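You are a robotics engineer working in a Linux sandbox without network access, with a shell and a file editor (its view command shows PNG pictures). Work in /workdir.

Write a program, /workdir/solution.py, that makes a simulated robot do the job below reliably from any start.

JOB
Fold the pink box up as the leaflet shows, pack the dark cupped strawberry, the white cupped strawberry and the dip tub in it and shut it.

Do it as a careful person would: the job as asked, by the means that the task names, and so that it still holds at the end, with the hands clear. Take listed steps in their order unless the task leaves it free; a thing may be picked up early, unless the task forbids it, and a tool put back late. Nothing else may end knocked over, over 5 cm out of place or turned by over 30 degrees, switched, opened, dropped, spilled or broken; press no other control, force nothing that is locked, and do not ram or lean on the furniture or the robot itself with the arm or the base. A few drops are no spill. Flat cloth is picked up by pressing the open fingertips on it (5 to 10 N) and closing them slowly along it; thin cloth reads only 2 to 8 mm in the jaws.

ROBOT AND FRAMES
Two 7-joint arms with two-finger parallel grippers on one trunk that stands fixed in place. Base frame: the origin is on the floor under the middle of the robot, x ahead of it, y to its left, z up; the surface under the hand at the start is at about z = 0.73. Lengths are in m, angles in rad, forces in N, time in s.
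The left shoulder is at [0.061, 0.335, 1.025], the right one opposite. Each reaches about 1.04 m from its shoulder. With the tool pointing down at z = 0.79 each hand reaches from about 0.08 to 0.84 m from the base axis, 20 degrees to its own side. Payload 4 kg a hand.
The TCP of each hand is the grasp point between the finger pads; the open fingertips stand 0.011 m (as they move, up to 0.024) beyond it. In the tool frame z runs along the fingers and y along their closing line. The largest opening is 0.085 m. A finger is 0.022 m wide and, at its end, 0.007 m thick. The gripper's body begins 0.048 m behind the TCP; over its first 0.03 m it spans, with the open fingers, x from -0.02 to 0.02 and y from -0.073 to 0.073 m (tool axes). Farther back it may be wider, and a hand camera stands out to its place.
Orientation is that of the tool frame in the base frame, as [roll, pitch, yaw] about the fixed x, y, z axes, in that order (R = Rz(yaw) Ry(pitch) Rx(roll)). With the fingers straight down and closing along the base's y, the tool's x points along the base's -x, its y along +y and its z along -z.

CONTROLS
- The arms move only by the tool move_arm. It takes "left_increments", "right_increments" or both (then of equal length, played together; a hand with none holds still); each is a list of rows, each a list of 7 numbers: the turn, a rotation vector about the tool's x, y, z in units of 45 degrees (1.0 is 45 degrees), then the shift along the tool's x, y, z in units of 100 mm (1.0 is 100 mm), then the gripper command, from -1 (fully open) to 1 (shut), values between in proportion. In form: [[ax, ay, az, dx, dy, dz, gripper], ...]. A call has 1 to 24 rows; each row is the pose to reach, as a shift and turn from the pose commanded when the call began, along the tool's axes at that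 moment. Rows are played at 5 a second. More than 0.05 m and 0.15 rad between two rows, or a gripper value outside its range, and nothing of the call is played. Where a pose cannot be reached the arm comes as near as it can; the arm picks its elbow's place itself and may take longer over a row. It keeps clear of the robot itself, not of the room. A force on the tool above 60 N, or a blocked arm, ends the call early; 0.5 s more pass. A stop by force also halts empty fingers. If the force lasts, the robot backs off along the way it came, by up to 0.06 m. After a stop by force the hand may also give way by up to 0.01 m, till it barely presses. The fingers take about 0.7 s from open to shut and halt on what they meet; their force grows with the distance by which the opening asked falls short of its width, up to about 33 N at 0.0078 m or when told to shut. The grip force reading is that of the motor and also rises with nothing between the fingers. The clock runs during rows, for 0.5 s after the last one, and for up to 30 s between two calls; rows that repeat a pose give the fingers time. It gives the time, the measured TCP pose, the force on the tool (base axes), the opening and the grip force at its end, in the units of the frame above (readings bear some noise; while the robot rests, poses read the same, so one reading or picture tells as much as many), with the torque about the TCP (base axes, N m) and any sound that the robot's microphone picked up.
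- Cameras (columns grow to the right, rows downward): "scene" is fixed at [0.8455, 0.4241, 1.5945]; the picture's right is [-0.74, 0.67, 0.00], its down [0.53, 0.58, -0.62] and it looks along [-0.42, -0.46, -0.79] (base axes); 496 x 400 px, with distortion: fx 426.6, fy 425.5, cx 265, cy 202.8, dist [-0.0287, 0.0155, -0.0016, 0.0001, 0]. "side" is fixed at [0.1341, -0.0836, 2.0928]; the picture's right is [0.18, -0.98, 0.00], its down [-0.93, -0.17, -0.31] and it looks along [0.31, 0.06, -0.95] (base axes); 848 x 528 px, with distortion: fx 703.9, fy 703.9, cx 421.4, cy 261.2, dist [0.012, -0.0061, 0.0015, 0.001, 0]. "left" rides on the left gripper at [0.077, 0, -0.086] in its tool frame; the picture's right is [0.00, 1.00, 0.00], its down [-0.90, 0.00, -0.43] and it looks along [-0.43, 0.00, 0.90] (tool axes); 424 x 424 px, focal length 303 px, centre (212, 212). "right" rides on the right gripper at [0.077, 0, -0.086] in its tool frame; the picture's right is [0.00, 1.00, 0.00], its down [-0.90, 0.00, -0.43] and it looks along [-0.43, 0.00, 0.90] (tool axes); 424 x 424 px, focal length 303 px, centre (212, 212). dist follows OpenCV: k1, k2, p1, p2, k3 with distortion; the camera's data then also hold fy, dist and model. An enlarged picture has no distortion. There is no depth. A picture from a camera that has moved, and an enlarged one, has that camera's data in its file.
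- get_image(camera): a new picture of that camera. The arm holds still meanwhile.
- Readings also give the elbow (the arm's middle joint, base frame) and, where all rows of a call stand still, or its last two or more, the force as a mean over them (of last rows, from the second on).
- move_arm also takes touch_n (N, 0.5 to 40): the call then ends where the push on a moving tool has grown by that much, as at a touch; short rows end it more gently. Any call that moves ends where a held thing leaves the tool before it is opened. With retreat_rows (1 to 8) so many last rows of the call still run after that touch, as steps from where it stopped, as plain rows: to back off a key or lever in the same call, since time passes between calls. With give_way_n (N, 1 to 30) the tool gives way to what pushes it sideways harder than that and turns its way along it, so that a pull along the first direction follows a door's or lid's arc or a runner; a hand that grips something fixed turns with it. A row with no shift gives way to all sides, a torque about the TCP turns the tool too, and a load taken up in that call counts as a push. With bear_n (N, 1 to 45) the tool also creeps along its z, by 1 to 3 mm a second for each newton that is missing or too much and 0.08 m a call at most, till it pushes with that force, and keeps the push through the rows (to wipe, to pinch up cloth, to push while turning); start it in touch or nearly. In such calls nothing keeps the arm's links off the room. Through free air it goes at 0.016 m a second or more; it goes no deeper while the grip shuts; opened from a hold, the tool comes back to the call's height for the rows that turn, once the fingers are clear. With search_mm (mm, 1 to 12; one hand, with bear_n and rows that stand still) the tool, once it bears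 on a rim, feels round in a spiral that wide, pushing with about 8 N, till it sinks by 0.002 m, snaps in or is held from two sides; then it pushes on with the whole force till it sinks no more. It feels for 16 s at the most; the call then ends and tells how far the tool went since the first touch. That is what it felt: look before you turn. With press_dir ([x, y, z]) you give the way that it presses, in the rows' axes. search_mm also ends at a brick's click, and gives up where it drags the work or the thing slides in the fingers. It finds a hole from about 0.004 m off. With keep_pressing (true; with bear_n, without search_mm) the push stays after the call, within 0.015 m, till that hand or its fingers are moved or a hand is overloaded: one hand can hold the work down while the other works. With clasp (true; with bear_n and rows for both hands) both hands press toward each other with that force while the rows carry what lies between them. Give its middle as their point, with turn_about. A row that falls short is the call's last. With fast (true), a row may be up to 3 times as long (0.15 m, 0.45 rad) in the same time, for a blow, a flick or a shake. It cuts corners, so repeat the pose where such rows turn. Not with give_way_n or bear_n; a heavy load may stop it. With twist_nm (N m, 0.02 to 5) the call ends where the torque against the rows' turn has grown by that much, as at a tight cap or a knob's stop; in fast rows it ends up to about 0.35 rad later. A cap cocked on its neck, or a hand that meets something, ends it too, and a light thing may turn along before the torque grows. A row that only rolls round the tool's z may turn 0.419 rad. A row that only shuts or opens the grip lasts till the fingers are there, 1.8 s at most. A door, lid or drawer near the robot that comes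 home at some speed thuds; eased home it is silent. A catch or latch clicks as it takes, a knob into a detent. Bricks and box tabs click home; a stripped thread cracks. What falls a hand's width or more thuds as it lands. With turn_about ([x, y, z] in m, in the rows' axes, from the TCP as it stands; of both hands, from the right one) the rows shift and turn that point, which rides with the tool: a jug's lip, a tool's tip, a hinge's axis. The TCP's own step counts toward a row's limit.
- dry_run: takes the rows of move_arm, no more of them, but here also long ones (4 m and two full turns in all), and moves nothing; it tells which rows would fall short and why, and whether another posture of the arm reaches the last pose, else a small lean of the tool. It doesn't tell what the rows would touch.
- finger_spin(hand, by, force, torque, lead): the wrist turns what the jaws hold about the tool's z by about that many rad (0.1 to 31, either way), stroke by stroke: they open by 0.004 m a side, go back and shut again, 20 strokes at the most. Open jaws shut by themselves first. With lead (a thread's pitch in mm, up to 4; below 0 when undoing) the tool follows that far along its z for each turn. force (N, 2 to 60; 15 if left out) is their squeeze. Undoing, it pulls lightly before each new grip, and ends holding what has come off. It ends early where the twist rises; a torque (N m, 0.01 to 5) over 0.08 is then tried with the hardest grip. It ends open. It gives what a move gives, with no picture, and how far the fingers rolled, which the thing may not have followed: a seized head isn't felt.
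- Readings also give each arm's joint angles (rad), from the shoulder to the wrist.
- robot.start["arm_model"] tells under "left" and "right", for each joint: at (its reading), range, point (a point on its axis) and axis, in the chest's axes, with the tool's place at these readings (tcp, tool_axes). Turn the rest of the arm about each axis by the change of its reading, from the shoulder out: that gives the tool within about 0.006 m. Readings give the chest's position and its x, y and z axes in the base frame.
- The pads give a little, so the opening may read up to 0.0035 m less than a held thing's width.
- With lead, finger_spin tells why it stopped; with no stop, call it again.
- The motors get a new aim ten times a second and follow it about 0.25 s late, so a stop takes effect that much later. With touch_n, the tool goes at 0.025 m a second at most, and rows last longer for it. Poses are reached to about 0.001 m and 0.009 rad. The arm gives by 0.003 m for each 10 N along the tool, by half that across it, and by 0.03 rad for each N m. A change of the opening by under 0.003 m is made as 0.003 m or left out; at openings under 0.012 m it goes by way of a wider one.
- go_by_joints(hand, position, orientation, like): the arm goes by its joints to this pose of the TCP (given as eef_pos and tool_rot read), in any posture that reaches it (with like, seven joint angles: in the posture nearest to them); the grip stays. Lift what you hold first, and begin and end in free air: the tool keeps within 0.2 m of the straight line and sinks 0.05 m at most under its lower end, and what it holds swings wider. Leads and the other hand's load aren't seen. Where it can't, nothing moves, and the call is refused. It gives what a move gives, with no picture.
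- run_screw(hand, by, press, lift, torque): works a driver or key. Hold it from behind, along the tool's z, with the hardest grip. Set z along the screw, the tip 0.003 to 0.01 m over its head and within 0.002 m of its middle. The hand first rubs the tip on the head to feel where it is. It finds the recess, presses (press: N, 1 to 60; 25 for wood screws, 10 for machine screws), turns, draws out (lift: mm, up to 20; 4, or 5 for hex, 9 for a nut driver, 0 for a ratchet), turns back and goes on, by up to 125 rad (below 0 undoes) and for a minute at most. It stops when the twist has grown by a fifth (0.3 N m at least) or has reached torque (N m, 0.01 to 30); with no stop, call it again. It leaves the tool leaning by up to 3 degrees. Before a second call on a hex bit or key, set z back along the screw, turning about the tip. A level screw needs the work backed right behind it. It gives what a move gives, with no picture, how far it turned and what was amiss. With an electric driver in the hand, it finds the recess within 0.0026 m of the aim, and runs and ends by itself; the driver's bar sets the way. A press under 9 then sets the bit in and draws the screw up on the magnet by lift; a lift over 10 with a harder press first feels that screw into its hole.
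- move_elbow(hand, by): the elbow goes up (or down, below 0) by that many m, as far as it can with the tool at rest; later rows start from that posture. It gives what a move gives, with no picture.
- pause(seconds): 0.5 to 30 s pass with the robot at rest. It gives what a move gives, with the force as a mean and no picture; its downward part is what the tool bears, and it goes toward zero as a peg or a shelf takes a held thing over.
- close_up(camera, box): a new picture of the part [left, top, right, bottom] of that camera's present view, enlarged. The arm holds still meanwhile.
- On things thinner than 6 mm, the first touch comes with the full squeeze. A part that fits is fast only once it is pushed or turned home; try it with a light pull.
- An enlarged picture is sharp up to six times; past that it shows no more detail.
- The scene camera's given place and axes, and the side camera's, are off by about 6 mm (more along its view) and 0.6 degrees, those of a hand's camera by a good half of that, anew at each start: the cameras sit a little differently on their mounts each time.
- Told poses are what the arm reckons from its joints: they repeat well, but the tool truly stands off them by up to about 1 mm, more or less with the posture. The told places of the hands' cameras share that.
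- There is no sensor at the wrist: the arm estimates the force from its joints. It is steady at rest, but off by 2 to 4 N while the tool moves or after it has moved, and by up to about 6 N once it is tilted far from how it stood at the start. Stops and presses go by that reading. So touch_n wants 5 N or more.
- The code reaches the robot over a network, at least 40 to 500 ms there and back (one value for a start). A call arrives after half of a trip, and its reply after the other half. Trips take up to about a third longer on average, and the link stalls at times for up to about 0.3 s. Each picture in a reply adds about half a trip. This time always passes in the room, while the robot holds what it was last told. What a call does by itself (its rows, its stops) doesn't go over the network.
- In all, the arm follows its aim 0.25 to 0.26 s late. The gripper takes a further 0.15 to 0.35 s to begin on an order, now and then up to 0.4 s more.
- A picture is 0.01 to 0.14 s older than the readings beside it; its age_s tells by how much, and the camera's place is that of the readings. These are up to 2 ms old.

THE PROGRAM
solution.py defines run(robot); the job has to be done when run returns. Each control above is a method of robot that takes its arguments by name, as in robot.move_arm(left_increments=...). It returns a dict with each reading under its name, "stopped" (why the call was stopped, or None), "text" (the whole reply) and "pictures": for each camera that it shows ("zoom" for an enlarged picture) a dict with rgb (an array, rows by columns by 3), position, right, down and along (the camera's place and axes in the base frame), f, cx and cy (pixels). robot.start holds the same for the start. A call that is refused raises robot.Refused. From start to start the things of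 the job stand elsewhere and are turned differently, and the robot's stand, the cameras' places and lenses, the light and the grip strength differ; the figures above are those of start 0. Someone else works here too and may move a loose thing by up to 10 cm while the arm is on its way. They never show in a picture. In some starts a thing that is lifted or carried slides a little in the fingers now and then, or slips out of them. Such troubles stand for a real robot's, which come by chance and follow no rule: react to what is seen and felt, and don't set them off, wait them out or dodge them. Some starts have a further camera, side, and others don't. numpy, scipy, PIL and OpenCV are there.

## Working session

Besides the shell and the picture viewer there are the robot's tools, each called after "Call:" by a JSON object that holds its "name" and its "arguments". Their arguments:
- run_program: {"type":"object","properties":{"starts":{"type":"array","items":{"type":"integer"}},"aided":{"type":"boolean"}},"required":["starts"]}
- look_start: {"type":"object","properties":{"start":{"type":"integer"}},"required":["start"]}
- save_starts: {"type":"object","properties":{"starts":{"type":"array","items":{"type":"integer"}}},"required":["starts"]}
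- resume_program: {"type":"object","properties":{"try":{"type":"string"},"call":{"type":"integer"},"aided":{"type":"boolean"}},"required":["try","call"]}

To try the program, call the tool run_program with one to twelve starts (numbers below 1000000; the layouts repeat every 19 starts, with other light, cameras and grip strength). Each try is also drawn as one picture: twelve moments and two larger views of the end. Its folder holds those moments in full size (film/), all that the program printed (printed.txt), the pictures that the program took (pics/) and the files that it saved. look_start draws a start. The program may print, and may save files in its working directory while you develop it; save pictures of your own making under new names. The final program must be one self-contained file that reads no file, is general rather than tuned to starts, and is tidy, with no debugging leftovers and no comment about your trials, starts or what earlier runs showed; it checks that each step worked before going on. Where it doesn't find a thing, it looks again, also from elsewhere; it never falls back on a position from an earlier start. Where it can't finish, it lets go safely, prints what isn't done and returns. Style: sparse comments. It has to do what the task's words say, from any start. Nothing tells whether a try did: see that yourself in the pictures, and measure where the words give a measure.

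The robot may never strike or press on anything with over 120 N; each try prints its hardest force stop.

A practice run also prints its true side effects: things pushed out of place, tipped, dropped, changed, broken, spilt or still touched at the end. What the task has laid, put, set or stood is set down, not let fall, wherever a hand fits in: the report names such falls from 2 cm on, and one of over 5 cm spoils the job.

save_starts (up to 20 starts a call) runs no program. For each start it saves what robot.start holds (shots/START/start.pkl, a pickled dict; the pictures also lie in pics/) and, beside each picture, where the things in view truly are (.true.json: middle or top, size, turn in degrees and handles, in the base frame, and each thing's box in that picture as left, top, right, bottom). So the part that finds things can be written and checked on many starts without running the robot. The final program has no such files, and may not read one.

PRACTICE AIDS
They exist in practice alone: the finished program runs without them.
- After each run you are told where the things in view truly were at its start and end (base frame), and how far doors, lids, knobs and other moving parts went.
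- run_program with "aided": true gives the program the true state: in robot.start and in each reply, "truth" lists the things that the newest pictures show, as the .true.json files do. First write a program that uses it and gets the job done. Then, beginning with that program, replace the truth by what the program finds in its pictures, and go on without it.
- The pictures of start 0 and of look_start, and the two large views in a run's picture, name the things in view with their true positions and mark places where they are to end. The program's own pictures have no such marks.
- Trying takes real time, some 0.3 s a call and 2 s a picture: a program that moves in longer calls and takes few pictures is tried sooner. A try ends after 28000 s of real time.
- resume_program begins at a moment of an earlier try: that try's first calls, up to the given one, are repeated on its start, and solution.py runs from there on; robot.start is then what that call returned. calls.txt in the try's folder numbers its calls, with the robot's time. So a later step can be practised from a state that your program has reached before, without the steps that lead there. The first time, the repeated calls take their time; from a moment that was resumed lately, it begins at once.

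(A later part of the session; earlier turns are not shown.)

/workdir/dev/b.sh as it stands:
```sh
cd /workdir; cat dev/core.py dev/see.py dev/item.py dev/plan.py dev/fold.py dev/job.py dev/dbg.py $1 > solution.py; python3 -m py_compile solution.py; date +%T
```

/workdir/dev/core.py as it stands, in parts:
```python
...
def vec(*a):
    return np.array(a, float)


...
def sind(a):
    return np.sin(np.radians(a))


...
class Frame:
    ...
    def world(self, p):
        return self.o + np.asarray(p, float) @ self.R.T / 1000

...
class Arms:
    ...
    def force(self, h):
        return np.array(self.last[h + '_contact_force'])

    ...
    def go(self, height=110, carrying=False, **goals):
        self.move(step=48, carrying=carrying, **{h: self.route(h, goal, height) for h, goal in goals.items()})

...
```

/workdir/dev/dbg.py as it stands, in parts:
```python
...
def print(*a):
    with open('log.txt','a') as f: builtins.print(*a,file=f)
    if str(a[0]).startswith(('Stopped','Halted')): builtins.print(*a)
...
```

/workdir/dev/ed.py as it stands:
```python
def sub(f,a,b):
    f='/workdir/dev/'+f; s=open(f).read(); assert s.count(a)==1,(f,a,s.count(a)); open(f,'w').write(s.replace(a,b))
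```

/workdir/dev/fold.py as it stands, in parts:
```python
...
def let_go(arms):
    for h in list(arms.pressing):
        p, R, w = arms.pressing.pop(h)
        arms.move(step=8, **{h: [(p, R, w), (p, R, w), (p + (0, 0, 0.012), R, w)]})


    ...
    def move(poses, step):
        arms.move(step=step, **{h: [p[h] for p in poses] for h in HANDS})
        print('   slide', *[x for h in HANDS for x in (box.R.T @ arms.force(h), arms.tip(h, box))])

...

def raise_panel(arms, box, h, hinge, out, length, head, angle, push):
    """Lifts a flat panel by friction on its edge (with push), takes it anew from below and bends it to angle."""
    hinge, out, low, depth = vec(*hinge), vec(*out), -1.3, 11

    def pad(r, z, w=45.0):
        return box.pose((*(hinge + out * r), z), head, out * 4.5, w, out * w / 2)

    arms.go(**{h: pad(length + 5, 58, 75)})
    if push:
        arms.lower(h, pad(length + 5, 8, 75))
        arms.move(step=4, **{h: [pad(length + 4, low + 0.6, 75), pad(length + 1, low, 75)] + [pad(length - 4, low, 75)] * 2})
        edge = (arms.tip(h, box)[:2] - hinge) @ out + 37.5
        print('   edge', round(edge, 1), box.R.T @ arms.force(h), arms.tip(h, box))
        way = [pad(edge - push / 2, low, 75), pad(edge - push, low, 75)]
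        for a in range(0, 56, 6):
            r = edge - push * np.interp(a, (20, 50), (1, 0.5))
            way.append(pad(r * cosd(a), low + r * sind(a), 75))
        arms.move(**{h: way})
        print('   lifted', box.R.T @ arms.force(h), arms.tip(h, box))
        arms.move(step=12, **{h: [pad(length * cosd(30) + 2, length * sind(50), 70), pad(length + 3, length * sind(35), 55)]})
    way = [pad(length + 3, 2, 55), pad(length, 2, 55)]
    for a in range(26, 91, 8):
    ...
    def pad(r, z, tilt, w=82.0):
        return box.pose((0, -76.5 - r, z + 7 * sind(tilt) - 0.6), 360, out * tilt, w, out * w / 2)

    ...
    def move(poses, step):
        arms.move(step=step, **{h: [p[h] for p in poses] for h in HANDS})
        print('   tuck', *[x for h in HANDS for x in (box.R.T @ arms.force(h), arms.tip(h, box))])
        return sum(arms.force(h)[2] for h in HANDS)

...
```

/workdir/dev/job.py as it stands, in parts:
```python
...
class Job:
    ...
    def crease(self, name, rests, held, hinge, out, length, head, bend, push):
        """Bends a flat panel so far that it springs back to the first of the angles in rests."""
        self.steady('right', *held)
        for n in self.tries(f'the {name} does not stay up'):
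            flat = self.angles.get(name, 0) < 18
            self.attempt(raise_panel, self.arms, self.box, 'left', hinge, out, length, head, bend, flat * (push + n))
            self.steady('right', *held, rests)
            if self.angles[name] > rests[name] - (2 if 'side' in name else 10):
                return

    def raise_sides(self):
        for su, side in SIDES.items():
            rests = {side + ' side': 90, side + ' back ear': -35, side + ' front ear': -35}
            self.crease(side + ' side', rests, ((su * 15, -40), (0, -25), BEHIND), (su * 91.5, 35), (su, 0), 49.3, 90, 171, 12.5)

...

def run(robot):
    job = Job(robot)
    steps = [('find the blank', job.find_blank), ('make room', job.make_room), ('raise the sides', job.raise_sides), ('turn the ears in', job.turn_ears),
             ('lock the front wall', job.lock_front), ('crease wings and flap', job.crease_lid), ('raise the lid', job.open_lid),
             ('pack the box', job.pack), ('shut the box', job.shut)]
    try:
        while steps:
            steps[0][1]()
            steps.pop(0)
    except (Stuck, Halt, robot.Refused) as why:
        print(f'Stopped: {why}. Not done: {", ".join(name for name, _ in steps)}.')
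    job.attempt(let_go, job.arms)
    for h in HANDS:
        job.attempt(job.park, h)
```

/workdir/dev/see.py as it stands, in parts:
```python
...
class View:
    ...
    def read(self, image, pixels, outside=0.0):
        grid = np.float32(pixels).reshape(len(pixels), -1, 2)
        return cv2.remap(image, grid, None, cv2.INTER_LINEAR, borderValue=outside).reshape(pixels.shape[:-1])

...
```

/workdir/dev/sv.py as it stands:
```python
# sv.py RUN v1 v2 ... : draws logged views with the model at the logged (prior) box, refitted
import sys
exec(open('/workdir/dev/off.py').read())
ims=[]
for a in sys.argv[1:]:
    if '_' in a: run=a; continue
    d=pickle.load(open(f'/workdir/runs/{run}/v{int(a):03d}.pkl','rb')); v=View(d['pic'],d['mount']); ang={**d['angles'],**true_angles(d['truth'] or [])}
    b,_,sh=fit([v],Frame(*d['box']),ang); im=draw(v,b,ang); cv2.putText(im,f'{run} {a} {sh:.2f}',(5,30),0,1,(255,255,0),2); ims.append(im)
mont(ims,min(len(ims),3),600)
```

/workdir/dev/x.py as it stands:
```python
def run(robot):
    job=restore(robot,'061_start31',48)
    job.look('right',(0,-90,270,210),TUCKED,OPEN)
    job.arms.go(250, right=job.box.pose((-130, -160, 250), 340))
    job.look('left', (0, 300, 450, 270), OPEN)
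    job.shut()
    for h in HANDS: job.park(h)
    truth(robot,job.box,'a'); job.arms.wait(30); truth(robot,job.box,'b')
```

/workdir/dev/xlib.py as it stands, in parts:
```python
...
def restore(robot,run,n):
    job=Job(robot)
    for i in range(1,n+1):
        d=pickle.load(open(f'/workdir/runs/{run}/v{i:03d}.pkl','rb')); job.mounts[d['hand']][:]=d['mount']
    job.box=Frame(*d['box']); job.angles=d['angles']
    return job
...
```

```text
Halted: stopped in row 2 (right hand): the arm was blocked; the commanded pose is now the measured one
Halted: stopped in row 2 (right hand): the arm was blocked; the commanded pose is now the measured one
Halted: stopped in row 2 (right hand): the arm was blocked; the commanded pose is now the measured one
Stopped: the box cannot be held down. Not done: crease wings and flap, raise the lid, pack the box, shut the box.

start 40009: the program ran to its end; ended at 679 s after 296 calls; force stops 0; side effects: none; picture: runs/064_start40009/film.png
truly, at the start (base frame, m): pink box middle [0.418, -0.07, 0.731], turned -3.0 degrees; dark cupped strawberry middle [0.506, -0.324, 0.752], turned -170.0 degrees; pink box inside top [0.418, -0.068, 0.733], turned -3.0 degrees; white cupped strawberry middle [0.575, -0.311, 0.752], turned -170.0 degrees; dip tub middle [0.643, -0.298, 0.749], turned 100.0 degrees; pink box back wall middle [0.424, 0.031, 0.731], turned to -0.0 degrees (shut 90.0, open 0.0); pink box left side middle [0.302, -0.064, 0.731], turned to -0.0 degrees (shut 90.0, open 0.0); pink box left back ear middle [0.308, 0.037, 0.731], turned to 0.0 degrees (shut 90.0, open 0.0); order tray middle [0.575, -0.311, 0.735], turned 100.0 degrees; pink box lid middle [0.428, 0.127, 0.731], turned to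 0.0 degrees (shut 90.0, open 0.0); pink box front wall middle [0.413, -0.171, 0.731], turned to -0.0 degrees (shut 90.0, open 0.0); pink box left lid wing middle [0.323, 0.136, 0.731], turned to 0.0 degrees (shut 90.0, open 0.0); pink box left front ear middle [0.297, -0.166, 0.731], turned to -0.0 degrees (shut 90.0, open 0.0); pink box right side middle [0.534, -0.076, 0.731], turned to 0.0 degrees (shut 90.0, open 0.0); pink box right back ear middle [0.539, 0.025, 0.731], turned to 0.0 degrees (shut 90.0, open 0.0); pink box wall top middle [0.412, -0.199, 0.731], turned to -0.0 degrees (shut 90.0, open 0.0)
truly, at the end (base frame, m): pink box middle [0.415, -0.079, 0.731], turned -4.0 degrees; dark cupped strawberry middle [0.465, -0.069, 0.751], turned -97.0 degrees; pink box inside top [0.416, -0.078, 0.733], turned -4.0 degrees; white cupped strawberry middle [0.364, -0.063, 0.751], turned -96.0 degrees; dip tub middle [0.412, -0.094, 0.748], turned 103.0 degrees; pink box wall top middle [0.411, -0.153, 0.78], turned to 92.9 degrees (shut 90.0, open 0.0); pink box front wall middle [0.411, -0.156, 0.756], turned to 89.4 degrees (shut 90.0, open 0.0); pink box inner wall middle [0.411, -0.149, 0.756], turned to 86.2 degrees (shut 90.0, open 0.0); pink box lid flap middle [0.411, -0.146, 0.757], turned to 89.5 degrees (shut 90.0, open 0.0); pink box right front ear middle [0.473, -0.156, 0.755], turned to 89.6 degrees (shut 90.0, open 0.0); pink box left front ear middle [0.349, -0.149, 0.755], turned to 89.6 degrees (shut 90.0, open 0.0); order tray middle [0.575, -0.311, 0.735], turned 100.0 degrees; pink box lid middle [0.416, -0.075, 0.779], turned to 90.8 degrees (shut 90.0, open 0.0); pink box right lid wing middle [0.503, -0.083, 0.76], turned to 88.1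 degrees (shut 90.0, open 0.0); pink box right side middle [0.506, -0.085, 0.756], turned to 91.1 degrees (shut 90.0, open 0.0); pink box left lid wing middle [0.328, -0.072, 0.76], turned to 88.0 degrees (shut 90.0, open 0.0)
truly, parts that move: pink box back wall turns from 90 (shut) to 0 (open) degrees: -0 at the start, -0.2 to 90.5 on the way, 90.5 at the end; pink box left side turns from 90 (shut) to 0 (open) degrees: -0 at the start, -0 to 160.3 on the way, 91.1 at the end; pink box left back ear turns from 90 (shut) to 0 (open) degrees: 0 at the start, -76.3 to 159.9 on the way, 91 at the end; pink box lid turns from 90 (shut) to 0 (open) degrees: 0 at the start, -1.1 to 90.8 on the way, 90.8 at the end; pink box front wall turns from 90 (shut) to 0 (open) degrees: -0 at the start, -0 to 90.5 on the way, 89.4 at the end; pink box left lid wing turns from 90 (shut) to 0 (open) degrees: 0 at the start, 0 to 109.5 on the way, 88 at the end; pink box left front ear turns from 90 (shut) to 0 (open) degrees: -0 at the start, -76.3 to 160.4 on the way, 89.6 at the end; pink box right side turns from 90 (shut) to 0 (open) degrees: 0 at the start, 0 to 160.4 on the way, 91.1 at the end

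start 50004: the program ran to its end; ended at 685 s after 307 calls; force stops 0; side effects: none; picture: runs/064_start50004/film.png
truly, at the start (base frame, m): pink box middle [0.476, 0.107, 0.731], turned 4.0 degrees; dark cupped strawberry middle [0.436, -0.187, 0.752], turned 83.0 degrees; pink box inside top [0.475, 0.109, 0.733], turned 4.0 degrees; white cupped strawberry middle [0.428, -0.256, 0.752], turned 83.0 degrees; dip tub middle [0.42, -0.326, 0.749], turned -7.0 degrees; order tray middle [0.428, -0.256, 0.735], turned -7.0 degrees; pink box right side middle [0.591, 0.116, 0.731], turned to 0.0 degrees (shut 90.0, open 0.0); pink box back wall middle [0.468, 0.208, 0.731], turned to -0.0 degrees (shut 90.0, open 0.0); pink box right back ear middle [0.584, 0.216, 0.731], turned to 0.0 degrees (shut 90.0, open 0.0); pink box front wall middle [0.483, 0.006, 0.731], turned to -0.0 degrees (shut 90.0, open 0.0); pink box right front ear middle [0.599, 0.014, 0.731], turned to -0.0 degrees (shut 90.0, open 0.0); pink box wall top middle [0.485, -0.022, 0.731], turned to -0.0 degrees (shut 90.0, open 0.0); pink box left side middle [0.36, 0.098, 0.731], turned to -0.0 degrees (shut 90.0, open 0.0); pink box inner wall middle [0.487, -0.049, 0.731], turned to 0.0 degrees (shut 90.0, open 0.0); pink box left back ear middle [0.352, 0.199, 0.731], turned to 0.0 degrees (shut 90.0, open 0.0); pink box lid middle [0.461, 0.304, 0.731], turned to 0.0 degrees (shut 90.0, open 0.0)
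truly, at the end (base frame, m): pink box middle [0.499, 0.092, 0.731], turned 3.0 degrees; dark cupped strawberry middle [0.548, 0.111, 0.751], turned 91.0 degrees; pink box inside top [0.499, 0.094, 0.733], turned 3.0 degrees; white cupped strawberry middle [0.45, 0.106, 0.751], turned 91.0 degrees; dip tub middle [0.5, 0.082, 0.748], turned 10.0 degrees; order tray middle [0.428, -0.256, 0.735], turned -7.0 degrees; pink box left back ear middle [0.431, 0.161, 0.756], turned to 91.0 degrees (shut 90.0, open 0.0); pink box back wall middle [0.495, 0.169, 0.756], turned to 90.5 degrees (shut 90.0, open 0.0); pink box right back ear middle [0.558, 0.169, 0.756], turned to 90.1 degrees (shut 90.0, open 0.0); pink box wall top middle [0.504, 0.019, 0.781], turned to 89.3 degrees (shut 90.0, open 0.0); pink box left front ear middle [0.442, 0.015, 0.756], turned to 89.6 degrees (shut 90.0, open 0.0); pink box lid middle [0.499, 0.097, 0.779], turned to 90.7 degrees (shut 90.0, open 0.0); pink box front wall middle [0.504, 0.016, 0.756], turned to 89.4 degrees (shut 90.0, open 0.0); pink box inner wall middle [0.504, 0.023, 0.756], turned to 89.9 degrees (shut 90.0, open 0.0); pink box left lid wing middle [0.412, 0.089, 0.76], turned to 87.9 degrees (shut 90.0, open 0.0); pink box lid flap middle [0.503, 0.026, 0.757], turned to 89.6 degrees (shut 90.0, open 0.0)
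truly, parts that move: pink box right side turns from 90 (shut) to 0 (open) degrees: 0 at the start, 0 to 160.8 on the way, 90.9 at the end; pink box back wall turns from 90 (shut) to 0 (open) degrees: -0 at the start, -0.2 to 90.5 on the way, 90.5 at the end; pink box right back ear turns from 90 (shut) to 0 (open) degrees: 0 at the start, -78.1 to 157.9 on the way, 90.1 at the end; pink box front wall turns from 90 (shut) to 0 (open) degrees: -0 at the start, -0 to 90.5 on the way, 89.4 at the end; pink box right front ear turns from 90 (shut) to 0 (open) degrees: -0 at the start, -78.2 to 158.7 on the way, 89.6 at the end; pink box wall top turns from 90 (shut) to 0 (open) degrees: -0 at the start, -1.4 to 98.2 on the way, 89.3 at the end; pink box left side turns from 90 (shut) to 0 (open) degrees: -0 at the start, -0 to 160.5 on the way, 90.4 at the end; pink box inner wall turns from 90 (shut) to 0 (open) degrees: 0 at the start, -1.6 to 109.4 on the way, 89.9 at the end

start 60020: the program ran to its end; ended at 760 s after 305 calls; force stops 0; side effects: none; picture: runs/064_start60020/film.png
truly, at the start (base frame, m): pink box middle [0.447, 0.103, 0.731], turned 0.0 degrees; dark cupped strawberry middle [0.536, -0.287, 0.752], turned -135.0 degrees; pink box inside top [0.447, 0.105, 0.733], turned 0.0 degrees; white cupped strawberry middle [0.585, -0.237, 0.752], turned -135.0 degrees; dip tub middle [0.634, -0.187, 0.749], turned 135.0 degrees; pink box right side middle [0.564, 0.102, 0.731], turned to 0.0 degrees (shut 90.0, open 0.0); pink box right back ear middle [0.564, 0.203, 0.731], turned to 0.0 degrees (shut 90.0, open 0.0); pink box right front ear middle [0.563, 0.0, 0.731], turned to -0.0 degrees (shut 90.0, open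 0.0); pink box back wall middle [0.448, 0.204, 0.731], turned to -0.0 degrees (shut 90.0, open 0.0); pink box front wall middle [0.447, 0.002, 0.731], turned to -0.0 degrees (shut 90.0, open 0.0); pink box wall top middle [0.447, -0.026, 0.731], turned to -0.0 degrees (shut 90.0, open 0.0); box leaflet middle [0.795, 0.114, 0.863], turned -94.0 degrees; pink box inner wall middle [0.446, -0.054, 0.731], turned to 0.0 degrees (shut 90.0, open 0.0); pink box right lid wing middle [0.555, 0.302, 0.731], turned to 0.0 degrees (shut 90.0, open 0.0); pink box left side middle [0.331, 0.104, 0.731], turned to 0.0 degrees (shut 90.0, open 0.0); pink box lid middle [0.449, 0.3, 0.731], turned to 0.0 degrees (shut 90.0, open 0.0)
truly, at the end (base frame, m): pink box middle [0.458, 0.089, 0.731], turned -4.0 degrees; dark cupped strawberry middle [0.508, 0.1, 0.751], turned -99.0 degrees; pink box inside top [0.458, 0.091, 0.733], turned -4.0 degrees; white cupped strawberry middle [0.408, 0.108, 0.751], turned -97.0 degrees; dip tub middle [0.456, 0.074, 0.748], turned 131.0 degrees; order tray middle [0.585, -0.237, 0.735], turned 135.0 degrees; pink box left back ear middle [0.4, 0.167, 0.755], turned to 90.8 degrees (shut 90.0, open 0.0); pink box back wall middle [0.463, 0.166, 0.756], turned to 90.5 degrees (shut 90.0, open 0.0); pink box right back ear middle [0.527, 0.157, 0.756], turned to 91.1 degrees (shut 90.0, open 0.0); pink box wall top middle [0.452, 0.016, 0.781], turned to 90.3 degrees (shut 90.0, open 0.0); pink box front wall middle [0.452, 0.013, 0.756], turned to 89.4 degrees (shut 90.0, open 0.0); pink box lid middle [0.458, 0.094, 0.779], turned to 90.5 degrees (shut 90.0, open 0.0); pink box inner wall middle [0.453, 0.02, 0.756], turned to 88.8 degrees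 (shut 90.0, open 0.0); pink box left front ear middle [0.391, 0.021, 0.755], turned to 89.6 degrees (shut 90.0, open 0.0); pink box lid flap middle [0.453, 0.023, 0.758], turned to 89.8 degrees (shut 90.0, open 0.0); pink box right front ear middle [0.514, 0.012, 0.756], turned to 89.6 degrees (shut 90.0, open 0.0)
truly, parts that move: pink box right side turns from 90 (shut) to 0 (open) degrees: 0 at the start, 0 to 160.4 on the way, 90.5 at the end; pink box right back ear turns from 90 (shut) to 0 (open) degrees: 0 at the start, -76.8 to 159.2 on the way, 91.1 at the end; pink box right front ear turns from 90 (shut) to 0 (open) degrees: -0 at the start, -76.8 to 157.5 on the way, 89.6 at the end; pink box back wall turns from 90 (shut) to 0 (open) degrees: -0 at the start, -0.2 to 90.6 on the way, 90.5 at the end; pink box front wall turns from 90 (shut) to 0 (open) degrees: -0 at the start, -0 to 90.6 on the way, 89.4 at the end; pink box wall top turns from 90 (shut) to 0 (open) degrees: -0 at the start, -0 to 98.3 on the way, 90.3 at the end; pink box inner wall turns from 90 (shut) to 0 (open) degrees: 0 at the start, -1.4 to 110.2 on the way, 88.8 at the end; pink box right lid wing turns from 90 (shut) to 0 (open) degrees: 0 at the start, 0 to 104.1 on the way, 88 at the end

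start 700010: the program ran to its end; ended at 204 s after 81 calls; force stops 0; side effects: none; picture: runs/064_start700010/film.png
truly, at the start (base frame, m): pink box middle [0.54, 0.007, 0.731], turned 12.0 degrees; dark cupped strawberry middle [0.673, -0.204, 0.752], turned 103.0 degrees; pink box inside top [0.54, 0.009, 0.733], turned 12.0 degrees; white cupped strawberry middle [0.688, -0.272, 0.752], turned 103.0 degrees; dip tub middle [0.705, -0.34, 0.749], turned 13.0 degrees; pink box left back ear middle [0.407, 0.083, 0.731], turned to 0.0 degrees (shut 90.0, open 0.0); pink box left side middle [0.427, -0.016, 0.731], turned to -0.0 degrees (shut 90.0, open 0.0); pink box back wall middle [0.52, 0.107, 0.731], turned to -0.0 degrees (shut 90.0, open 0.0); pink box left lid wing middle [0.397, 0.182, 0.731], turned to 0.0 degrees (shut 90.0, open 0.0); pink box lid middle [0.501, 0.201, 0.731], turned to 0.0 degrees (shut 90.0, open 0.0); pink box left front ear middle [0.447, -0.116, 0.731], turned to -0.0 degrees (shut 90.0, open 0.0); pink box front wall middle [0.561, -0.092, 0.731], turned to -0.0 degrees (shut 90.0, open 0.0); pink box right back ear middle [0.634, 0.129, 0.731], turned to 0.0 degrees (shut 90.0, open 0.0); pink box right side middle [0.654, 0.031, 0.731], turned to 0.0 degrees (shut 90.0, open 0.0); pink box wall top middle [0.566, -0.119, 0.731], turned to -0.0 degrees (shut 90.0, open 0.0); pink box right lid wing middle [0.604, 0.225, 0.731], turned to 0.0 degrees (shut 90.0, open 0.0)
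truly, at the end (base frame, m): pink box middle [0.543, 0.08, 0.731], turned 5.0 degrees; dark cupped strawberry middle [0.673, -0.204, 0.752], turned 103.0 degrees; pink box inside top [0.543, 0.082, 0.733], turned 5.0 degrees; white cupped strawberry middle [0.688, -0.272, 0.752], turned 103.0 degrees; dip tub middle [0.705, -0.34, 0.749], turned 13.0 degrees; pink box lid flap middle [0.519, 0.368, 0.732], turned to 0.2 degrees (shut 90.0, open 0.0); pink box left lid wing middle [0.421, 0.271, 0.732], turned to 0.1 degrees (shut 90.0, open 0.0); pink box lid middle [0.527, 0.277, 0.732], turned to -0.0 degrees (shut 90.0, open 0.0); pink box right lid wing middle [0.632, 0.289, 0.732], turned to 0.5 degrees (shut 90.0, open 0.0); pink box left back ear middle [0.419, 0.171, 0.732], turned to 0.6 degrees (shut 90.0, open 0.0); pink box inner wall middle [0.556, -0.076, 0.732], turned to -0.0 degrees (shut 90.0, open 0.0); pink box left front ear middle [0.436, -0.032, 0.732], turned to 0.5 degrees (shut 90.0, open 0.0); order tray middle [0.689, -0.272, 0.735], turned 13.0 degrees; pink box back wall middle [0.535, 0.181, 0.732], turned to 0.0 degrees (shut 90.0, open 0.0); pink box wall top middle [0.554, -0.049, 0.732], turned to -0.0 degrees (shut 90.0, open 0.0); pink box front wall middle [0.552, -0.021, 0.732], turned to 0.1 degrees (shut 90.0, open 0.0)
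truly, parts that move: pink box left back ear turns from 90 (shut) to 0 (open) degrees: 0 at the start, 0 to 0.6 on the way, 0.6 at the end; pink box left side turns from 90 (shut) to 0 (open) degrees: -0 at the start, -0 to 0.1 on the way, 0 at the end; pink box back wall turns from 90 (shut) to 0 (open) degrees: -0 at the start, -0 to -0 on the way, 0 at the end; pink box left lid wing turns from 90 (shut) to 0 (open) degrees: 0 at the start, 0 to 0.2 on the way, 0.1 at the end; pink box lid turns from 90 (shut) to 0 (open) degrees: 0 at the start, 0 to 0 on the way, -0 at the end; pink box left front ear turns from 90 (shut) to 0 (open) degrees: -0 at the start, -0 to 0.5 on the way, 0.5 at the end; pink box front wall turns from 90 (shut) to 0 (open) degrees: -0 at the start, -0 to 0.1 on the way, 0.1 at the end; pink box right back ear turns from 90 (shut) to 0 (open) degrees: 0 at the start, 0 to 0.1 on the way, 0 at the end
Stopped: the left side does not stay up. Not done: raise the sides, turn the ears in, lock the front wall, crease wings and flap, raise the lid, pack the box, shut the box.

start 800027: the program ran to its end; ended at 693 s after 305 calls; force stops 0; side effects: none; picture: runs/064_start800027/film.png
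truly, at the start (base frame, m): pink box middle [0.445, -0.084, 0.731], turned -12.0 degrees; dark cupped strawberry middle [0.453, -0.358, 0.752], turned -9.0 degrees; pink box inside top [0.445, -0.082, 0.733], turned -12.0 degrees; white cupped strawberry middle [0.384, -0.346, 0.752], turned -9.0 degrees; dip tub middle [0.315, -0.335, 0.749], turned -99.0 degrees; pink box left back ear middle [0.353, 0.04, 0.731], turned to 0.0 degrees (shut 90.0, open 0.0); pink box left side middle [0.332, -0.059, 0.731], turned to 0.0 degrees (shut 90.0, open 0.0); pink box back wall middle [0.467, 0.015, 0.731], turned to -0.0 degrees (shut 90.0, open 0.0); order tray middle [0.384, -0.347, 0.735], turned -99.0 degrees; pink box left lid wing middle [0.385, 0.135, 0.731], turned to 0.0 degrees (shut 90.0, open 0.0); pink box left front ear middle [0.31, -0.159, 0.731], turned to -0.0 degrees (shut 90.0, open 0.0); pink box lid middle [0.487, 0.109, 0.731], turned to 0.0 degrees (shut 90.0, open 0.0); pink box front wall middle [0.423, -0.183, 0.731], turned to -0.0 degrees (shut 90.0, open 0.0); pink box wall top middle [0.417, -0.21, 0.731], turned to -0.0 degrees (shut 90.0, open 0.0); pink box right back ear middle [0.58, -0.01, 0.731], turned to 0.0 degrees (shut 90.0, open 0.0); pink box right side middle [0.559, -0.108, 0.731], turned to 0.0 degrees (shut 90.0, open 0.0)
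truly, at the end (base frame, m): pink box middle [0.43, -0.076, 0.731], turned -8.0 degrees; dark cupped strawberry middle [0.479, -0.069, 0.751], turned 82.0 degrees; pink box inside top [0.43, -0.074, 0.733], turned -8.0 degrees; white cupped strawberry middle [0.38, -0.054, 0.751], turned 81.0 degrees; dip tub middle [0.424, -0.089, 0.748], turned -18.0 degrees; pink box wall top middle [0.42, -0.149, 0.78], turned to 91.2 degrees (shut 90.0, open 0.0); order tray middle [0.384, -0.347, 0.735], turned -99.0 degrees; pink box front wall middle [0.419, -0.152, 0.756], turned to 89.4 degrees (shut 90.0, open 0.0); pink box inner wall middle [0.42, -0.145, 0.756], turned to 88.0 degrees (shut 90.0, open 0.0); pink box lid flap middle [0.421, -0.142, 0.758], turned to 89.8 degrees (shut 90.0, open 0.0); pink box right front ear middle [0.481, -0.157, 0.755], turned to 89.6 degrees (shut 90.0, open 0.0); pink box left front ear middle [0.358, -0.14, 0.756], turned to 89.6 degrees (shut 90.0, open 0.0); pink box lid middle [0.431, -0.071, 0.779], turned to 90.5 degrees (shut 90.0, open 0.0); pink box right lid wing middle [0.517, -0.087, 0.76], turned to 88.1 degrees (shut 90.0, open 0.0); pink box right side middle [0.52, -0.089, 0.756], turned to 91.2 degrees (shut 90.0, open 0.0); pink box left lid wing middle [0.344, -0.062, 0.76], turned to 88.0 degrees (shut 90.0, open 0.0)
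truly, parts that move: pink box left back ear turns from 90 (shut) to 0 (open) degrees: 0 at the start, -77.7 to 158 on the way, 91.1 at the end; pink box left side turns from 90 (shut) to 0 (open) degrees: 0 at the start, 0 to 160.8 on the way, 90.9 at the end; pink box back wall turns from 90 (shut) to 0 (open) degrees: -0 at the start, -0.2 to 90.5 on the way, 90.5 at the end; pink box left lid wing turns from 90 (shut) to 0 (open) degrees: 0 at the start, 0 to 101.8 on the way, 88 at the end; pink box left front ear turns from 90 (shut) to 0 (open) degrees: -0 at the start, -77.7 to 160.5 on the way, 89.6 at the end; pink box lid turns from 90 (shut) to 0 (open) degrees: 0 at the start, -1.2 to 90.5 on the way, 90.5 at the end; pink box front wall turns from 90 (shut) to 0 (open) degrees: -0 at the start, -0 to 90.5 on the way, 89.4 at the end; pink box wall top turns from 90 (shut) to 0 (open) degrees: -0 at the start, -0 to 98 on the way, 91.2 at the end

start 900004: the program ran to its end; ended at 659 s after 310 calls; force stops 0; side effects: none; picture: runs/064_start900004/film.png
truly, at the start (base frame, m): pink box middle [0.54, 0.007, 0.731], turned 12.0 degrees; dark cupped strawberry middle [0.673, -0.204, 0.752], turned 103.0 degrees; pink box inside top [0.54, 0.009, 0.733], turned 12.0 degrees; white cupped strawberry middle [0.688, -0.272, 0.752], turned 103.0 degrees; dip tub middle [0.705, -0.34, 0.749], turned 13.0 degrees; pink box back wall middle [0.52, 0.107, 0.731], turned to -0.0 degrees (shut 90.0, open 0.0); pink box lid middle [0.501, 0.201, 0.731], turned to 0.0 degrees (shut 90.0, open 0.0); order tray middle [0.689, -0.272, 0.735], turned 13.0 degrees; pink box right back ear middle [0.634, 0.129, 0.731], turned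 to 0.0 degrees (shut 90.0, open 0.0); pink box left back ear middle [0.407, 0.083, 0.731], turned to 0.0 degrees (shut 90.0, open 0.0); pink box inner wall middle [0.572, -0.146, 0.731], turned to -0.0 degrees (shut 90.0, open 0.0); pink box right lid wing middle [0.604, 0.225, 0.731], turned to 0.0 degrees (shut 90.0, open 0.0); pink box right side middle [0.654, 0.031, 0.731], turned to 0.0 degrees (shut 90.0, open 0.0); pink box left lid wing middle [0.397, 0.182, 0.731], turned to 0.0 degrees (shut 90.0, open 0.0); pink box wall top middle [0.566, -0.119, 0.731], turned to -0.0 degrees (shut 90.0, open 0.0); pink box left side middle [0.427, -0.016, 0.731], turned to -0.0 degrees (shut 90.0, open 0.0)
truly, at the end (base frame, m): pink box middle [0.54, -0.001, 0.731], turned 11.0 degrees; dark cupped strawberry middle [0.587, 0.022, 0.751], turned 100.0 degrees; pink box inside top [0.54, 0.001, 0.733], turned 11.0 degrees; white cupped strawberry middle [0.489, 0.004, 0.751], turned 98.0 degrees; pink box left front ear middle [0.494, -0.084, 0.755], turned to 89.6 degrees (shut 90.0, open 0.0); pink box wall top middle [0.554, -0.073, 0.781], turned to 89.1 degrees (shut 90.0, open 0.0); pink box front wall middle [0.555, -0.076, 0.756], turned to 89.4 degrees (shut 90.0, open 0.0); pink box inner wall middle [0.554, -0.069, 0.756], turned to 90.0 degrees (shut 90.0, open 0.0); pink box lid flap middle [0.553, -0.066, 0.755], turned to 88.9 degrees (shut 90.0, open 0.0); pink box left side middle [0.451, -0.018, 0.756], turned to 91.1 degrees (shut 90.0, open 0.0); pink box left lid wing middle [0.454, -0.015, 0.759], turned to 88.0 degrees (shut 90.0, open 0.0); order tray middle [0.689, -0.272, 0.735], turned 13.0 degrees; pink box right front ear middle [0.615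, -0.061, 0.756], turned to 89.6 degrees (shut 90.0, open 0.0); pink box lid middle [0.54, 0.004, 0.778], turned to 91.5 degrees (shut 90.0, open 0.0); pink box left back ear middle [0.464, 0.059, 0.755], turned to 90.9 degrees (shut 90.0, open 0.0)
truly, parts that move: pink box back wall turns from 90 (shut) to 0 (open) degrees: -0 at the start, -0.2 to 90.5 on the way, 90.5 at the end; pink box lid turns from 90 (shut) to 0 (open) degrees: 0 at the start, -1.1 to 91.5 on the way, 91.5 at the end; pink box right back ear turns from 90 (shut) to 0 (open) degrees: 0 at the start, -77.5 to 157.8 on the way, 90 at the end; pink box left back ear turns from 90 (shut) to 0 (open) degrees: 0 at the start, -76.3 to 160.4 on the way, 90.9 at the end; pink box inner wall turns from 90 (shut) to 0 (open) degrees: -0 at the start, -1.6 to 108.9 on the way, 90 at the end; pink box right lid wing turns from 90 (shut) to 0 (open) degrees: 0 at the start, 0 to 100.7 on the way, 87.9 at the end; pink box right side turns from 90 (shut) to 0 (open) degrees: 0 at the start, 0 to 160.6 on the way, 90.1 at the end; pink box left lid wing turns from 90 (shut) to 0 (open) degrees: 0 at the start, 0 to 114.8 on the way, 88 at the end

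start 123456: the program ran to its end; ended at 731 s after 313 calls; force stops 1, the hardest at 60 N; side effects: none; picture: runs/064_start123456/film.png
truly, at the start (base frame, m): pink box middle [0.445, -0.084, 0.731], turned -12.0 degrees; dark cupped strawberry middle [0.453, -0.358, 0.752], turned -9.0 degrees; pink box inside top [0.445, -0.082, 0.733], turned -12.0 degrees; white cupped strawberry middle [0.384, -0.346, 0.752], turned -9.0 degrees; dip tub middle [0.315, -0.335, 0.749], turned -99.0 degrees; pink box left back ear middle [0.353, 0.04, 0.731], turned to 0.0 degrees (shut 90.0, open 0.0); pink box left side middle [0.332, -0.059, 0.731], turned to 0.0 degrees (shut 90.0, open 0.0); pink box back wall middle [0.467, 0.015, 0.731], turned to -0.0 degrees (shut 90.0, open 0.0); pink box left lid wing middle [0.385, 0.135, 0.731], turned to 0.0 degrees (shut 90.0, open 0.0); pink box left front ear middle [0.31, -0.159, 0.731], turned to -0.0 degrees (shut 90.0, open 0.0); pink box lid middle [0.487, 0.109, 0.731], turned to 0.0 degrees (shut 90.0, open 0.0); pink box front wall middle [0.423, -0.183, 0.731], turned to -0.0 degrees (shut 90.0, open 0.0); pink box wall top middle [0.417, -0.21, 0.731], turned to -0.0 degrees (shut 90.0, open 0.0); pink box right back ear middle [0.58, -0.01, 0.731], turned to 0.0 degrees (shut 90.0, open 0.0); pink box right side middle [0.559, -0.108, 0.731], turned to 0.0 degrees (shut 90.0, open 0.0); order tray middle [0.384, -0.347, 0.735], turned -99.0 degrees
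truly, at the end (base frame, m): pink box middle [0.42, -0.088, 0.731], turned -5.0 degrees; dark cupped strawberry middle [0.473, -0.078, 0.751], turned 85.0 degrees; pink box inside top [0.42, -0.086, 0.733], turned -5.0 degrees; white cupped strawberry middle [0.377, -0.069, 0.751], turned 84.0 degrees; dip tub middle [0.423, -0.103, 0.748], turned -10.0 degrees; pink box wall top middle [0.413, -0.161, 0.78], turned to 93.1 degrees (shut 90.0, open 0.0); order tray middle [0.384, -0.347, 0.735], turned -99.0 degrees; pink box front wall middle [0.413, -0.164, 0.756], turned to 89.4 degrees (shut 90.0, open 0.0); pink box inner wall middle [0.414, -0.157, 0.756], turned to 86.0 degrees (shut 90.0, open 0.0); pink box lid flap middle [0.414, -0.154, 0.757], turned to 89.6 degrees (shut 90.0, open 0.0); pink box right front ear middle [0.475, -0.167, 0.755], turned to 89.6 degrees (shut 90.0, open 0.0); pink box left front ear middle [0.352, -0.155, 0.756], turned to 89.6 degrees (shut 90.0, open 0.0); pink box lid middle [0.421, -0.083, 0.779], turned to 90.7 degrees (shut 90.0, open 0.0); pink box right lid wing middle [0.508, -0.094, 0.76], turned to 88.0 degrees (shut 90.0, open 0.0); pink box right side middle [0.511, -0.096, 0.756], turned to 91.0 degrees (shut 90.0, open 0.0); pink box left lid wing middle [0.333, -0.077, 0.76], turned to 88.0 degrees (shut 90.0, open 0.0)
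truly, parts that move: pink box left back ear turns from 90 (shut) to 0 (open) degrees: 0 at the start, -77.7 to 159.1 on the way, 91.1 at the end; pink box left side turns from 90 (shut) to 0 (open) degrees: 0 at the start, 0 to 160.7 on the way, 91.4 at the end; pink box back wall turns from 90 (shut) to 0 (open) degrees: -0 at the start, -0.2 to 90.5 on the way, 90.5 at the end; pink box left lid wing turns from 90 (shut) to 0 (open) degrees: 0 at the start, 0 to 107.4 on the way, 88 at the end; pink box left front ear turns from 90 (shut) to 0 (open) degrees: -0 at the start, -77.7 to 158.7 on the way, 89.6 at the end; pink box lid turns from 90 (shut) to 0 (open) degrees: 0 at the start, -1.1 to 90.7 on the way, 90.7 at the end; pink box front wall turns from 90 (shut) to 0 (open) degrees: -0 at the start, -0 to 90.5 on the way, 89.4 at the end; pink box wall top turns from 90 (shut) to 0 (open) degrees: -0 at the start, -0 to 98.2 on the way, 93.1 at the end
Halted: stopped in row 4 (right hand): the force on the tool passed its limit at 60 N (the readings are from after the stop); the commanded pose is now the measured one
```

```bash
python3 -c "print([s%19 for s in [1015, 2005, 3013, 40009, 50004, 60020, 700010, 800027, 900004, 123456]])"
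```

```text
[8, 10, 11, 14, 15, 18, 12, 13, 12, 13]
```

```bash
cd /workdir; f(){ sed -E 's/  +/ /g; s/\[ /[/g' runs/064_start$1/log.txt; }; echo ==700010; f 700010 | cut -c1-120; echo ==3013; f 3013 | grep -E "place|hold|Halt|>>" | cut -c1-120; echo ==123456; f 123456 | grep -B7 -A8 Halted | cut -c1-140
```

```text
==700010
21 v3 cal 0.72 err 
39 v6 cal 0.75 err 
 place 899 417 [-4. 92.] 0
 slide [-4.9 0.9 13.9] [14.7 189.5 4.3] [-2.3 0.7 10.9] [-0.9 -15. 5. ]
 slide [-5. -4.7 11.6] [67.9 269.9 4.6] [0.5 -1. 8.5] [13.9 73.5 5.1]
 slide [-1.1 0.2 -0.1] [67.3 273.4 57.8] [0.2 2.7 -0.9] [11.1 76. 57.2]
54 v7 look 0.73 MOVED [15.4 69.6 -6.8] err 
 place 443 319 [-12. 44.] -5
56 v8 look 0.70 err 
68 v8 hold [-0.8 0.4 40.6]
70 v9 look 0.75 err 
 edge 51.7 [-8.3 1.4 6.7] [-105.7 34.8 1.7]
 lifted [0.7 0.5 -0.2] [-80.5 34.7 38.5]
 miss [3.3 0.7 2.5] [-31.5 34.5 10.6]
 miss [-0.4 1.1 0.3] [-30.1 34.9 16.6]
 bent [-0.2 1.1 0.3] [-30.1 34.9 16.4]
101 v10 look 0.70 err ls=2/nan lfe=-1/nan lbe=-30/nan
 edge 51.7 [-8.3 0.8 3.9] [-105.7 34.6 2.2]
 lifted [0.5 1. -1.6] [-79.4 34.2 38.7]
 miss [0.6 -0.9 0.5] [-30.5 34.3 10.8]
 miss [1.2 0.3 -1. ] [-30.9 35.2 17. ]
 bent [2.1 -0.8 -0.3] [-29.8 34.9 16.1]
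132 v11 look 0.70 err ls=2/nan lfe=-1/nan lbe=-32/nan
 edge 51.8 [-7.7 -0.2 2.2] [-105.8 34. 2. ]
 lifted [1.2 1. -0.8] [-79.8 34.8 37.3]
 miss [0.6 -1. 0.4] [-30.6 34.2 10.2]
 miss [1. 0.4 -1. ] [-30.2 35.3 16.3]
 bent [0.3 0.3 -0.3] [-30.6 35.3 16.7]
163 v12 look 0.63 err ls=7/nan lfe=-4/nan lbe=-28/nan
 edge 52.2 [-9.5 -0.6 5.6] [-106.2 34. 1.6]
 lifted [2.7 0.7 -0.4] [-79.9 34.9 37.4]
 miss [0.1 0.7 1.4] [-30.4 34.2 10.3]
 miss [0.8 -0.2 1.2] [-30.4 35.5 15.8]
 bent [-0.7 -0.6 -2.6] [-30.1 35.1 17.5]
194 v13 look 0.70 err ls=2/nan lfe=-0/nan lbe=-31/nan
Stopped: the left side does not stay up. Not done: raise the sides, turn the ears in, lock the front wall, crease wings 
==3013
 place 0 1 [-4. -4.] 0
56 v7 hold [-1. 1.4 37.2]
107 v10 hold [-0.4 0.8 39.1]
157 v13 hold [-0.4 1.1 38.9]
216 v17 hold [-0.4 -0.6 39.6]
 >> 347.4 heard: click, click
 >> 372.9 stopped in row 2 (right hand): the arm was blocked; the commanded pose is now the measured one
Halted: stopped in row 2 (right hand): the arm was blocked; the commanded pose is now the measured one
 >> 390.1 stopped in row 2 (right hand): the arm was blocked; the commanded pose is now the measured one
Halted: stopped in row 2 (right hand): the arm was blocked; the commanded pose is now the measured one
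 >> 407.2 stopped in row 2 (right hand): the arm was blocked; the commanded pose is now the measured one
Halted: stopped in row 2 (right hand): the arm was blocked; the commanded pose is now the measured one
 >> 424.3 stopped in row 2 (right hand): the arm was blocked; the commanded pose is now the measured one
Halted: stopped in row 2 (right hand): the arm was blocked; the commanded pose is now the measured one
==123456
 bent [-6.5 -2.9 16.7] [-30.1 33.8 15.8]
96 v10 look 0.81 err ls=95/nan lfe=-42/nan lbe=-44/nan
100 v11 look 0.82 err 
110 v11 hold [-1.5 -0.7 40.7]
112 v12 look 0.81 err 
 edge 48.8 [6. -0.6 0.5] [102.8 35.3 3.1]
 >> 121.4 stopped in row 4 (right hand): the force on the tool passed its limit at 60 N (the readings are from after the
Halted: stopped in row 4 (right hand): the force on the tool passed its limit at 60 N (the readings are from after the stop); the commanded 
129 v13 look 0.74 err rs=1/nan rfe=0/nan rbe=-30/nan
 edge 49.0 [4.5 1.4 1.8] [103. 34.9 3.2]
 lifted [7.6 -0.9 0.9] [84.7 36.8 38. ]
 miss [6.9 0.7 15.3] [40.8 34. 23.3]
 miss [5.1 0.4 16.8] [31.9 33.8 16. ]
 bent [6.3 -1.3 14.1] [30.9 34.1 15.7]
161 v14 look 0.85 err rs=94/nan rfe=-40/nan rbe=-43/nan
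166 v15 look 0.86 err 
```

```bash
cd /workdir; python3 dev/sv.py 064_start700010 9 10; awk '$2>358 && $2<376' runs/064_start3013/calls.txt; awk '$2>66 && $2<104' runs/064_start700010/calls.txt | tr '\n' ';'; cat runs/06[14]*/log.txt | grep edge | awk '{print int($2+0.5)}' | sort -n | uniq -c | tr '\n' ';'; ls runs/064_start3013/*.pkl | tail -8 | tr '\n' ' '; grep -E "^3[5-9]" runs/064_start3013/log.txt
```

```text
143 359.7 s move_arm
144 360.2 s get_image
145 364.0 s move_arm
146 367.0 s move_arm
147 369.1 s move_arm
148 371.2 s move_arm
149 372.9 s move_arm
150 374.0 s move_arm
151 375.5 s move_arm
27 66.2 s move_arm;28 67.5 s move_arm;29 70.2 s move_arm;30 70.6 s get_image;31 73.3 s move_arm;32 76.3 s move_arm;33 78.6 s move_arm;34 81.9 s move_arm;35 83.6 s move_arm;36 88.7 s move_arm;37 90.2 s move_arm;38 91.4 s move_arm;39 96.3 s pause;40 98.4 s move_arm;41 101.1 s move_arm;42 101.5 s get_image;      6 38;     16 39;     22 40;     14 41;      1 43;      4 47;     20 48;     15 49;      1 51;      4 52;      4 101;      9 102;      5 103;      2 104;runs/064_start3013/v021.pkl runs/064_start3013/v022.pkl runs/064_start3013/v023.pkl runs/064_start3013/v024.pkl runs/064_start3013/v025.pkl runs/064_start3013/v026.pkl runs/064_start3013/v027.pkl runs/064_start3013/v028.pkl 353 v24 look 0.83  err  front=89/nan
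360 v25 look 0.93  err  
379 v26 look 0.90  err  
396 v27 look 0.91  err  
```

View /workdir/view/m.png

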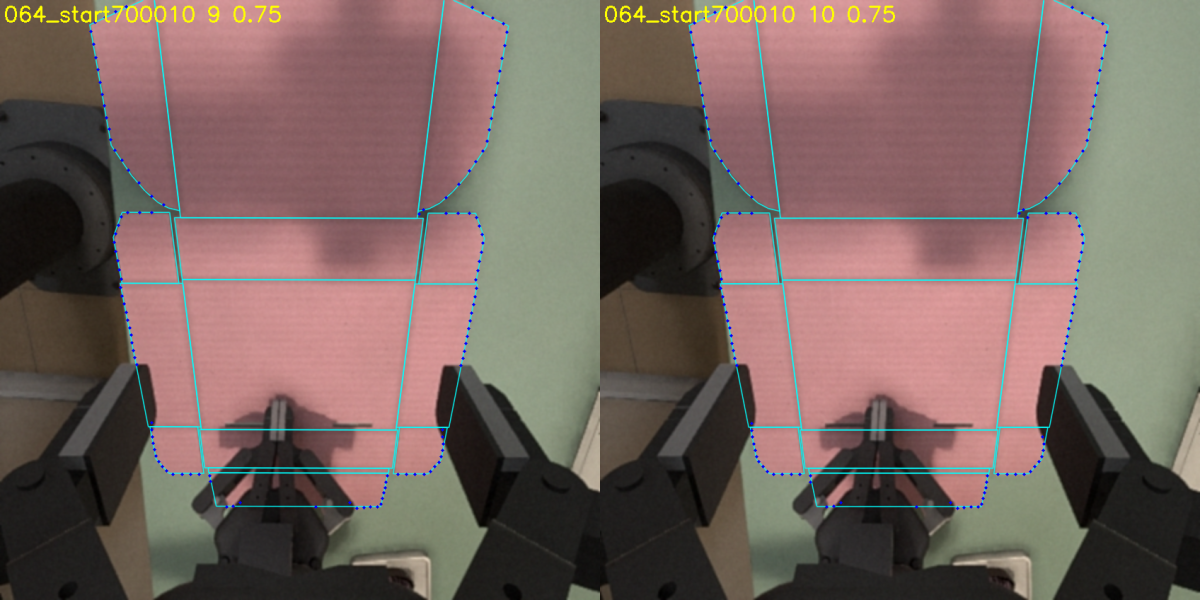

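```bash
cd /workdir; python3 - <<'E'
exec(open('dev/ed.py').read())
sub('fold.py','''        arms.move(step=4, **{h: [pad(length + 4, low + 0.6, 75), pad(length + 1, low, 75)] + [pad(length - 4, low, 75)] * 2})
        edge = (arms.tip(h, box)[:2] - hinge) @ out + 37.5
        print('   edge', round(edge, 1), box.R.T @ arms.force(h), arms.tip(h, box))
''','''        # Where the table ends just beyond the card, the finger has to come in above its edge.
        for z in (low, 1)[wary:]:
            way = [pad(length + 4, z + 0.6, 75), pad(length + 1, z, 75), pad(length - 1, z, 75)]
            arms.move(step=4, **{h: way + [pad(length - 4, low, 75)] * 2})
            edge = (arms.tip(h, box)[:2] - hinge) @ out + 37.5
            print('   edge', round(edge, 1), box.R.T @ arms.force(h), arms.tip(h, box))
            if edge < length + 1.2:
                break
''')
sub('fold.py','head, angle, push):','head, angle, push, wary):')
sub('job.py','bend, flat * (push + n))','bend, flat * (push + n), n % 2)')
open('dev/x.py','w').write('''def run(robot):
    job=restore(robot,'064_start700010',9); job.placed=job.box
    job.arms.pressing['right']=job.box.pose((-15,-40,3+9*sind(25)),270,(0,-25)); job.held_at=job.box.world((-15,-40,0))
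    p,R,w=job.arms.aim['right']; job.arms.aim['right']=(p-(0,0,.02),R,0)
    let_go(job.arms)
    job.raise_sides()
''')
open('dev/x2.py','w').write('''def run(robot):
    job=restore(robot,'064_start3013',25); arms=job.arms; box=job.box; h='right'
    for at,lean in (((15,160),(0,-22)),((15,160),(-15,-15)),((15,160),(-22,-28))):
        tip = vec(*at, 3 + 9 * sind(np.hypot(*lean)))
        pose=lambda shift: box.pose(tip + shift, 270, lean)
        arms.go(**{h: pose((0, 0, 20))})
        print(lean, np.round(arms.last['right_joint angles'],2))
        j0=np.array(arms.last['right_joint angles'])
        try:
            for d in (0,-15,-24,-28,-31,-34,-37,-40):
                arms.move(step=6, **{h: [pose((0.15*d,0.15*d,d))] * 3}); print(d,arms.force(h),arms.tip(h,box),(arms.pose(h)[0]-arms.aim[h][0])*1000, np.degrees(Rotation.from_matrix(arms.pose(h)[1]@arms.aim[h][1].T).as_rotvec()))
                if arms.force(h)[2]>48: break
        except Halt as e: print(e)
        arms.move(step=8, **{h: [pose((0,0,20))] * 2})
''')
E
sh dev/b.sh "dev/xlib.py dev/x.py"
```

```text
05:22:20
```

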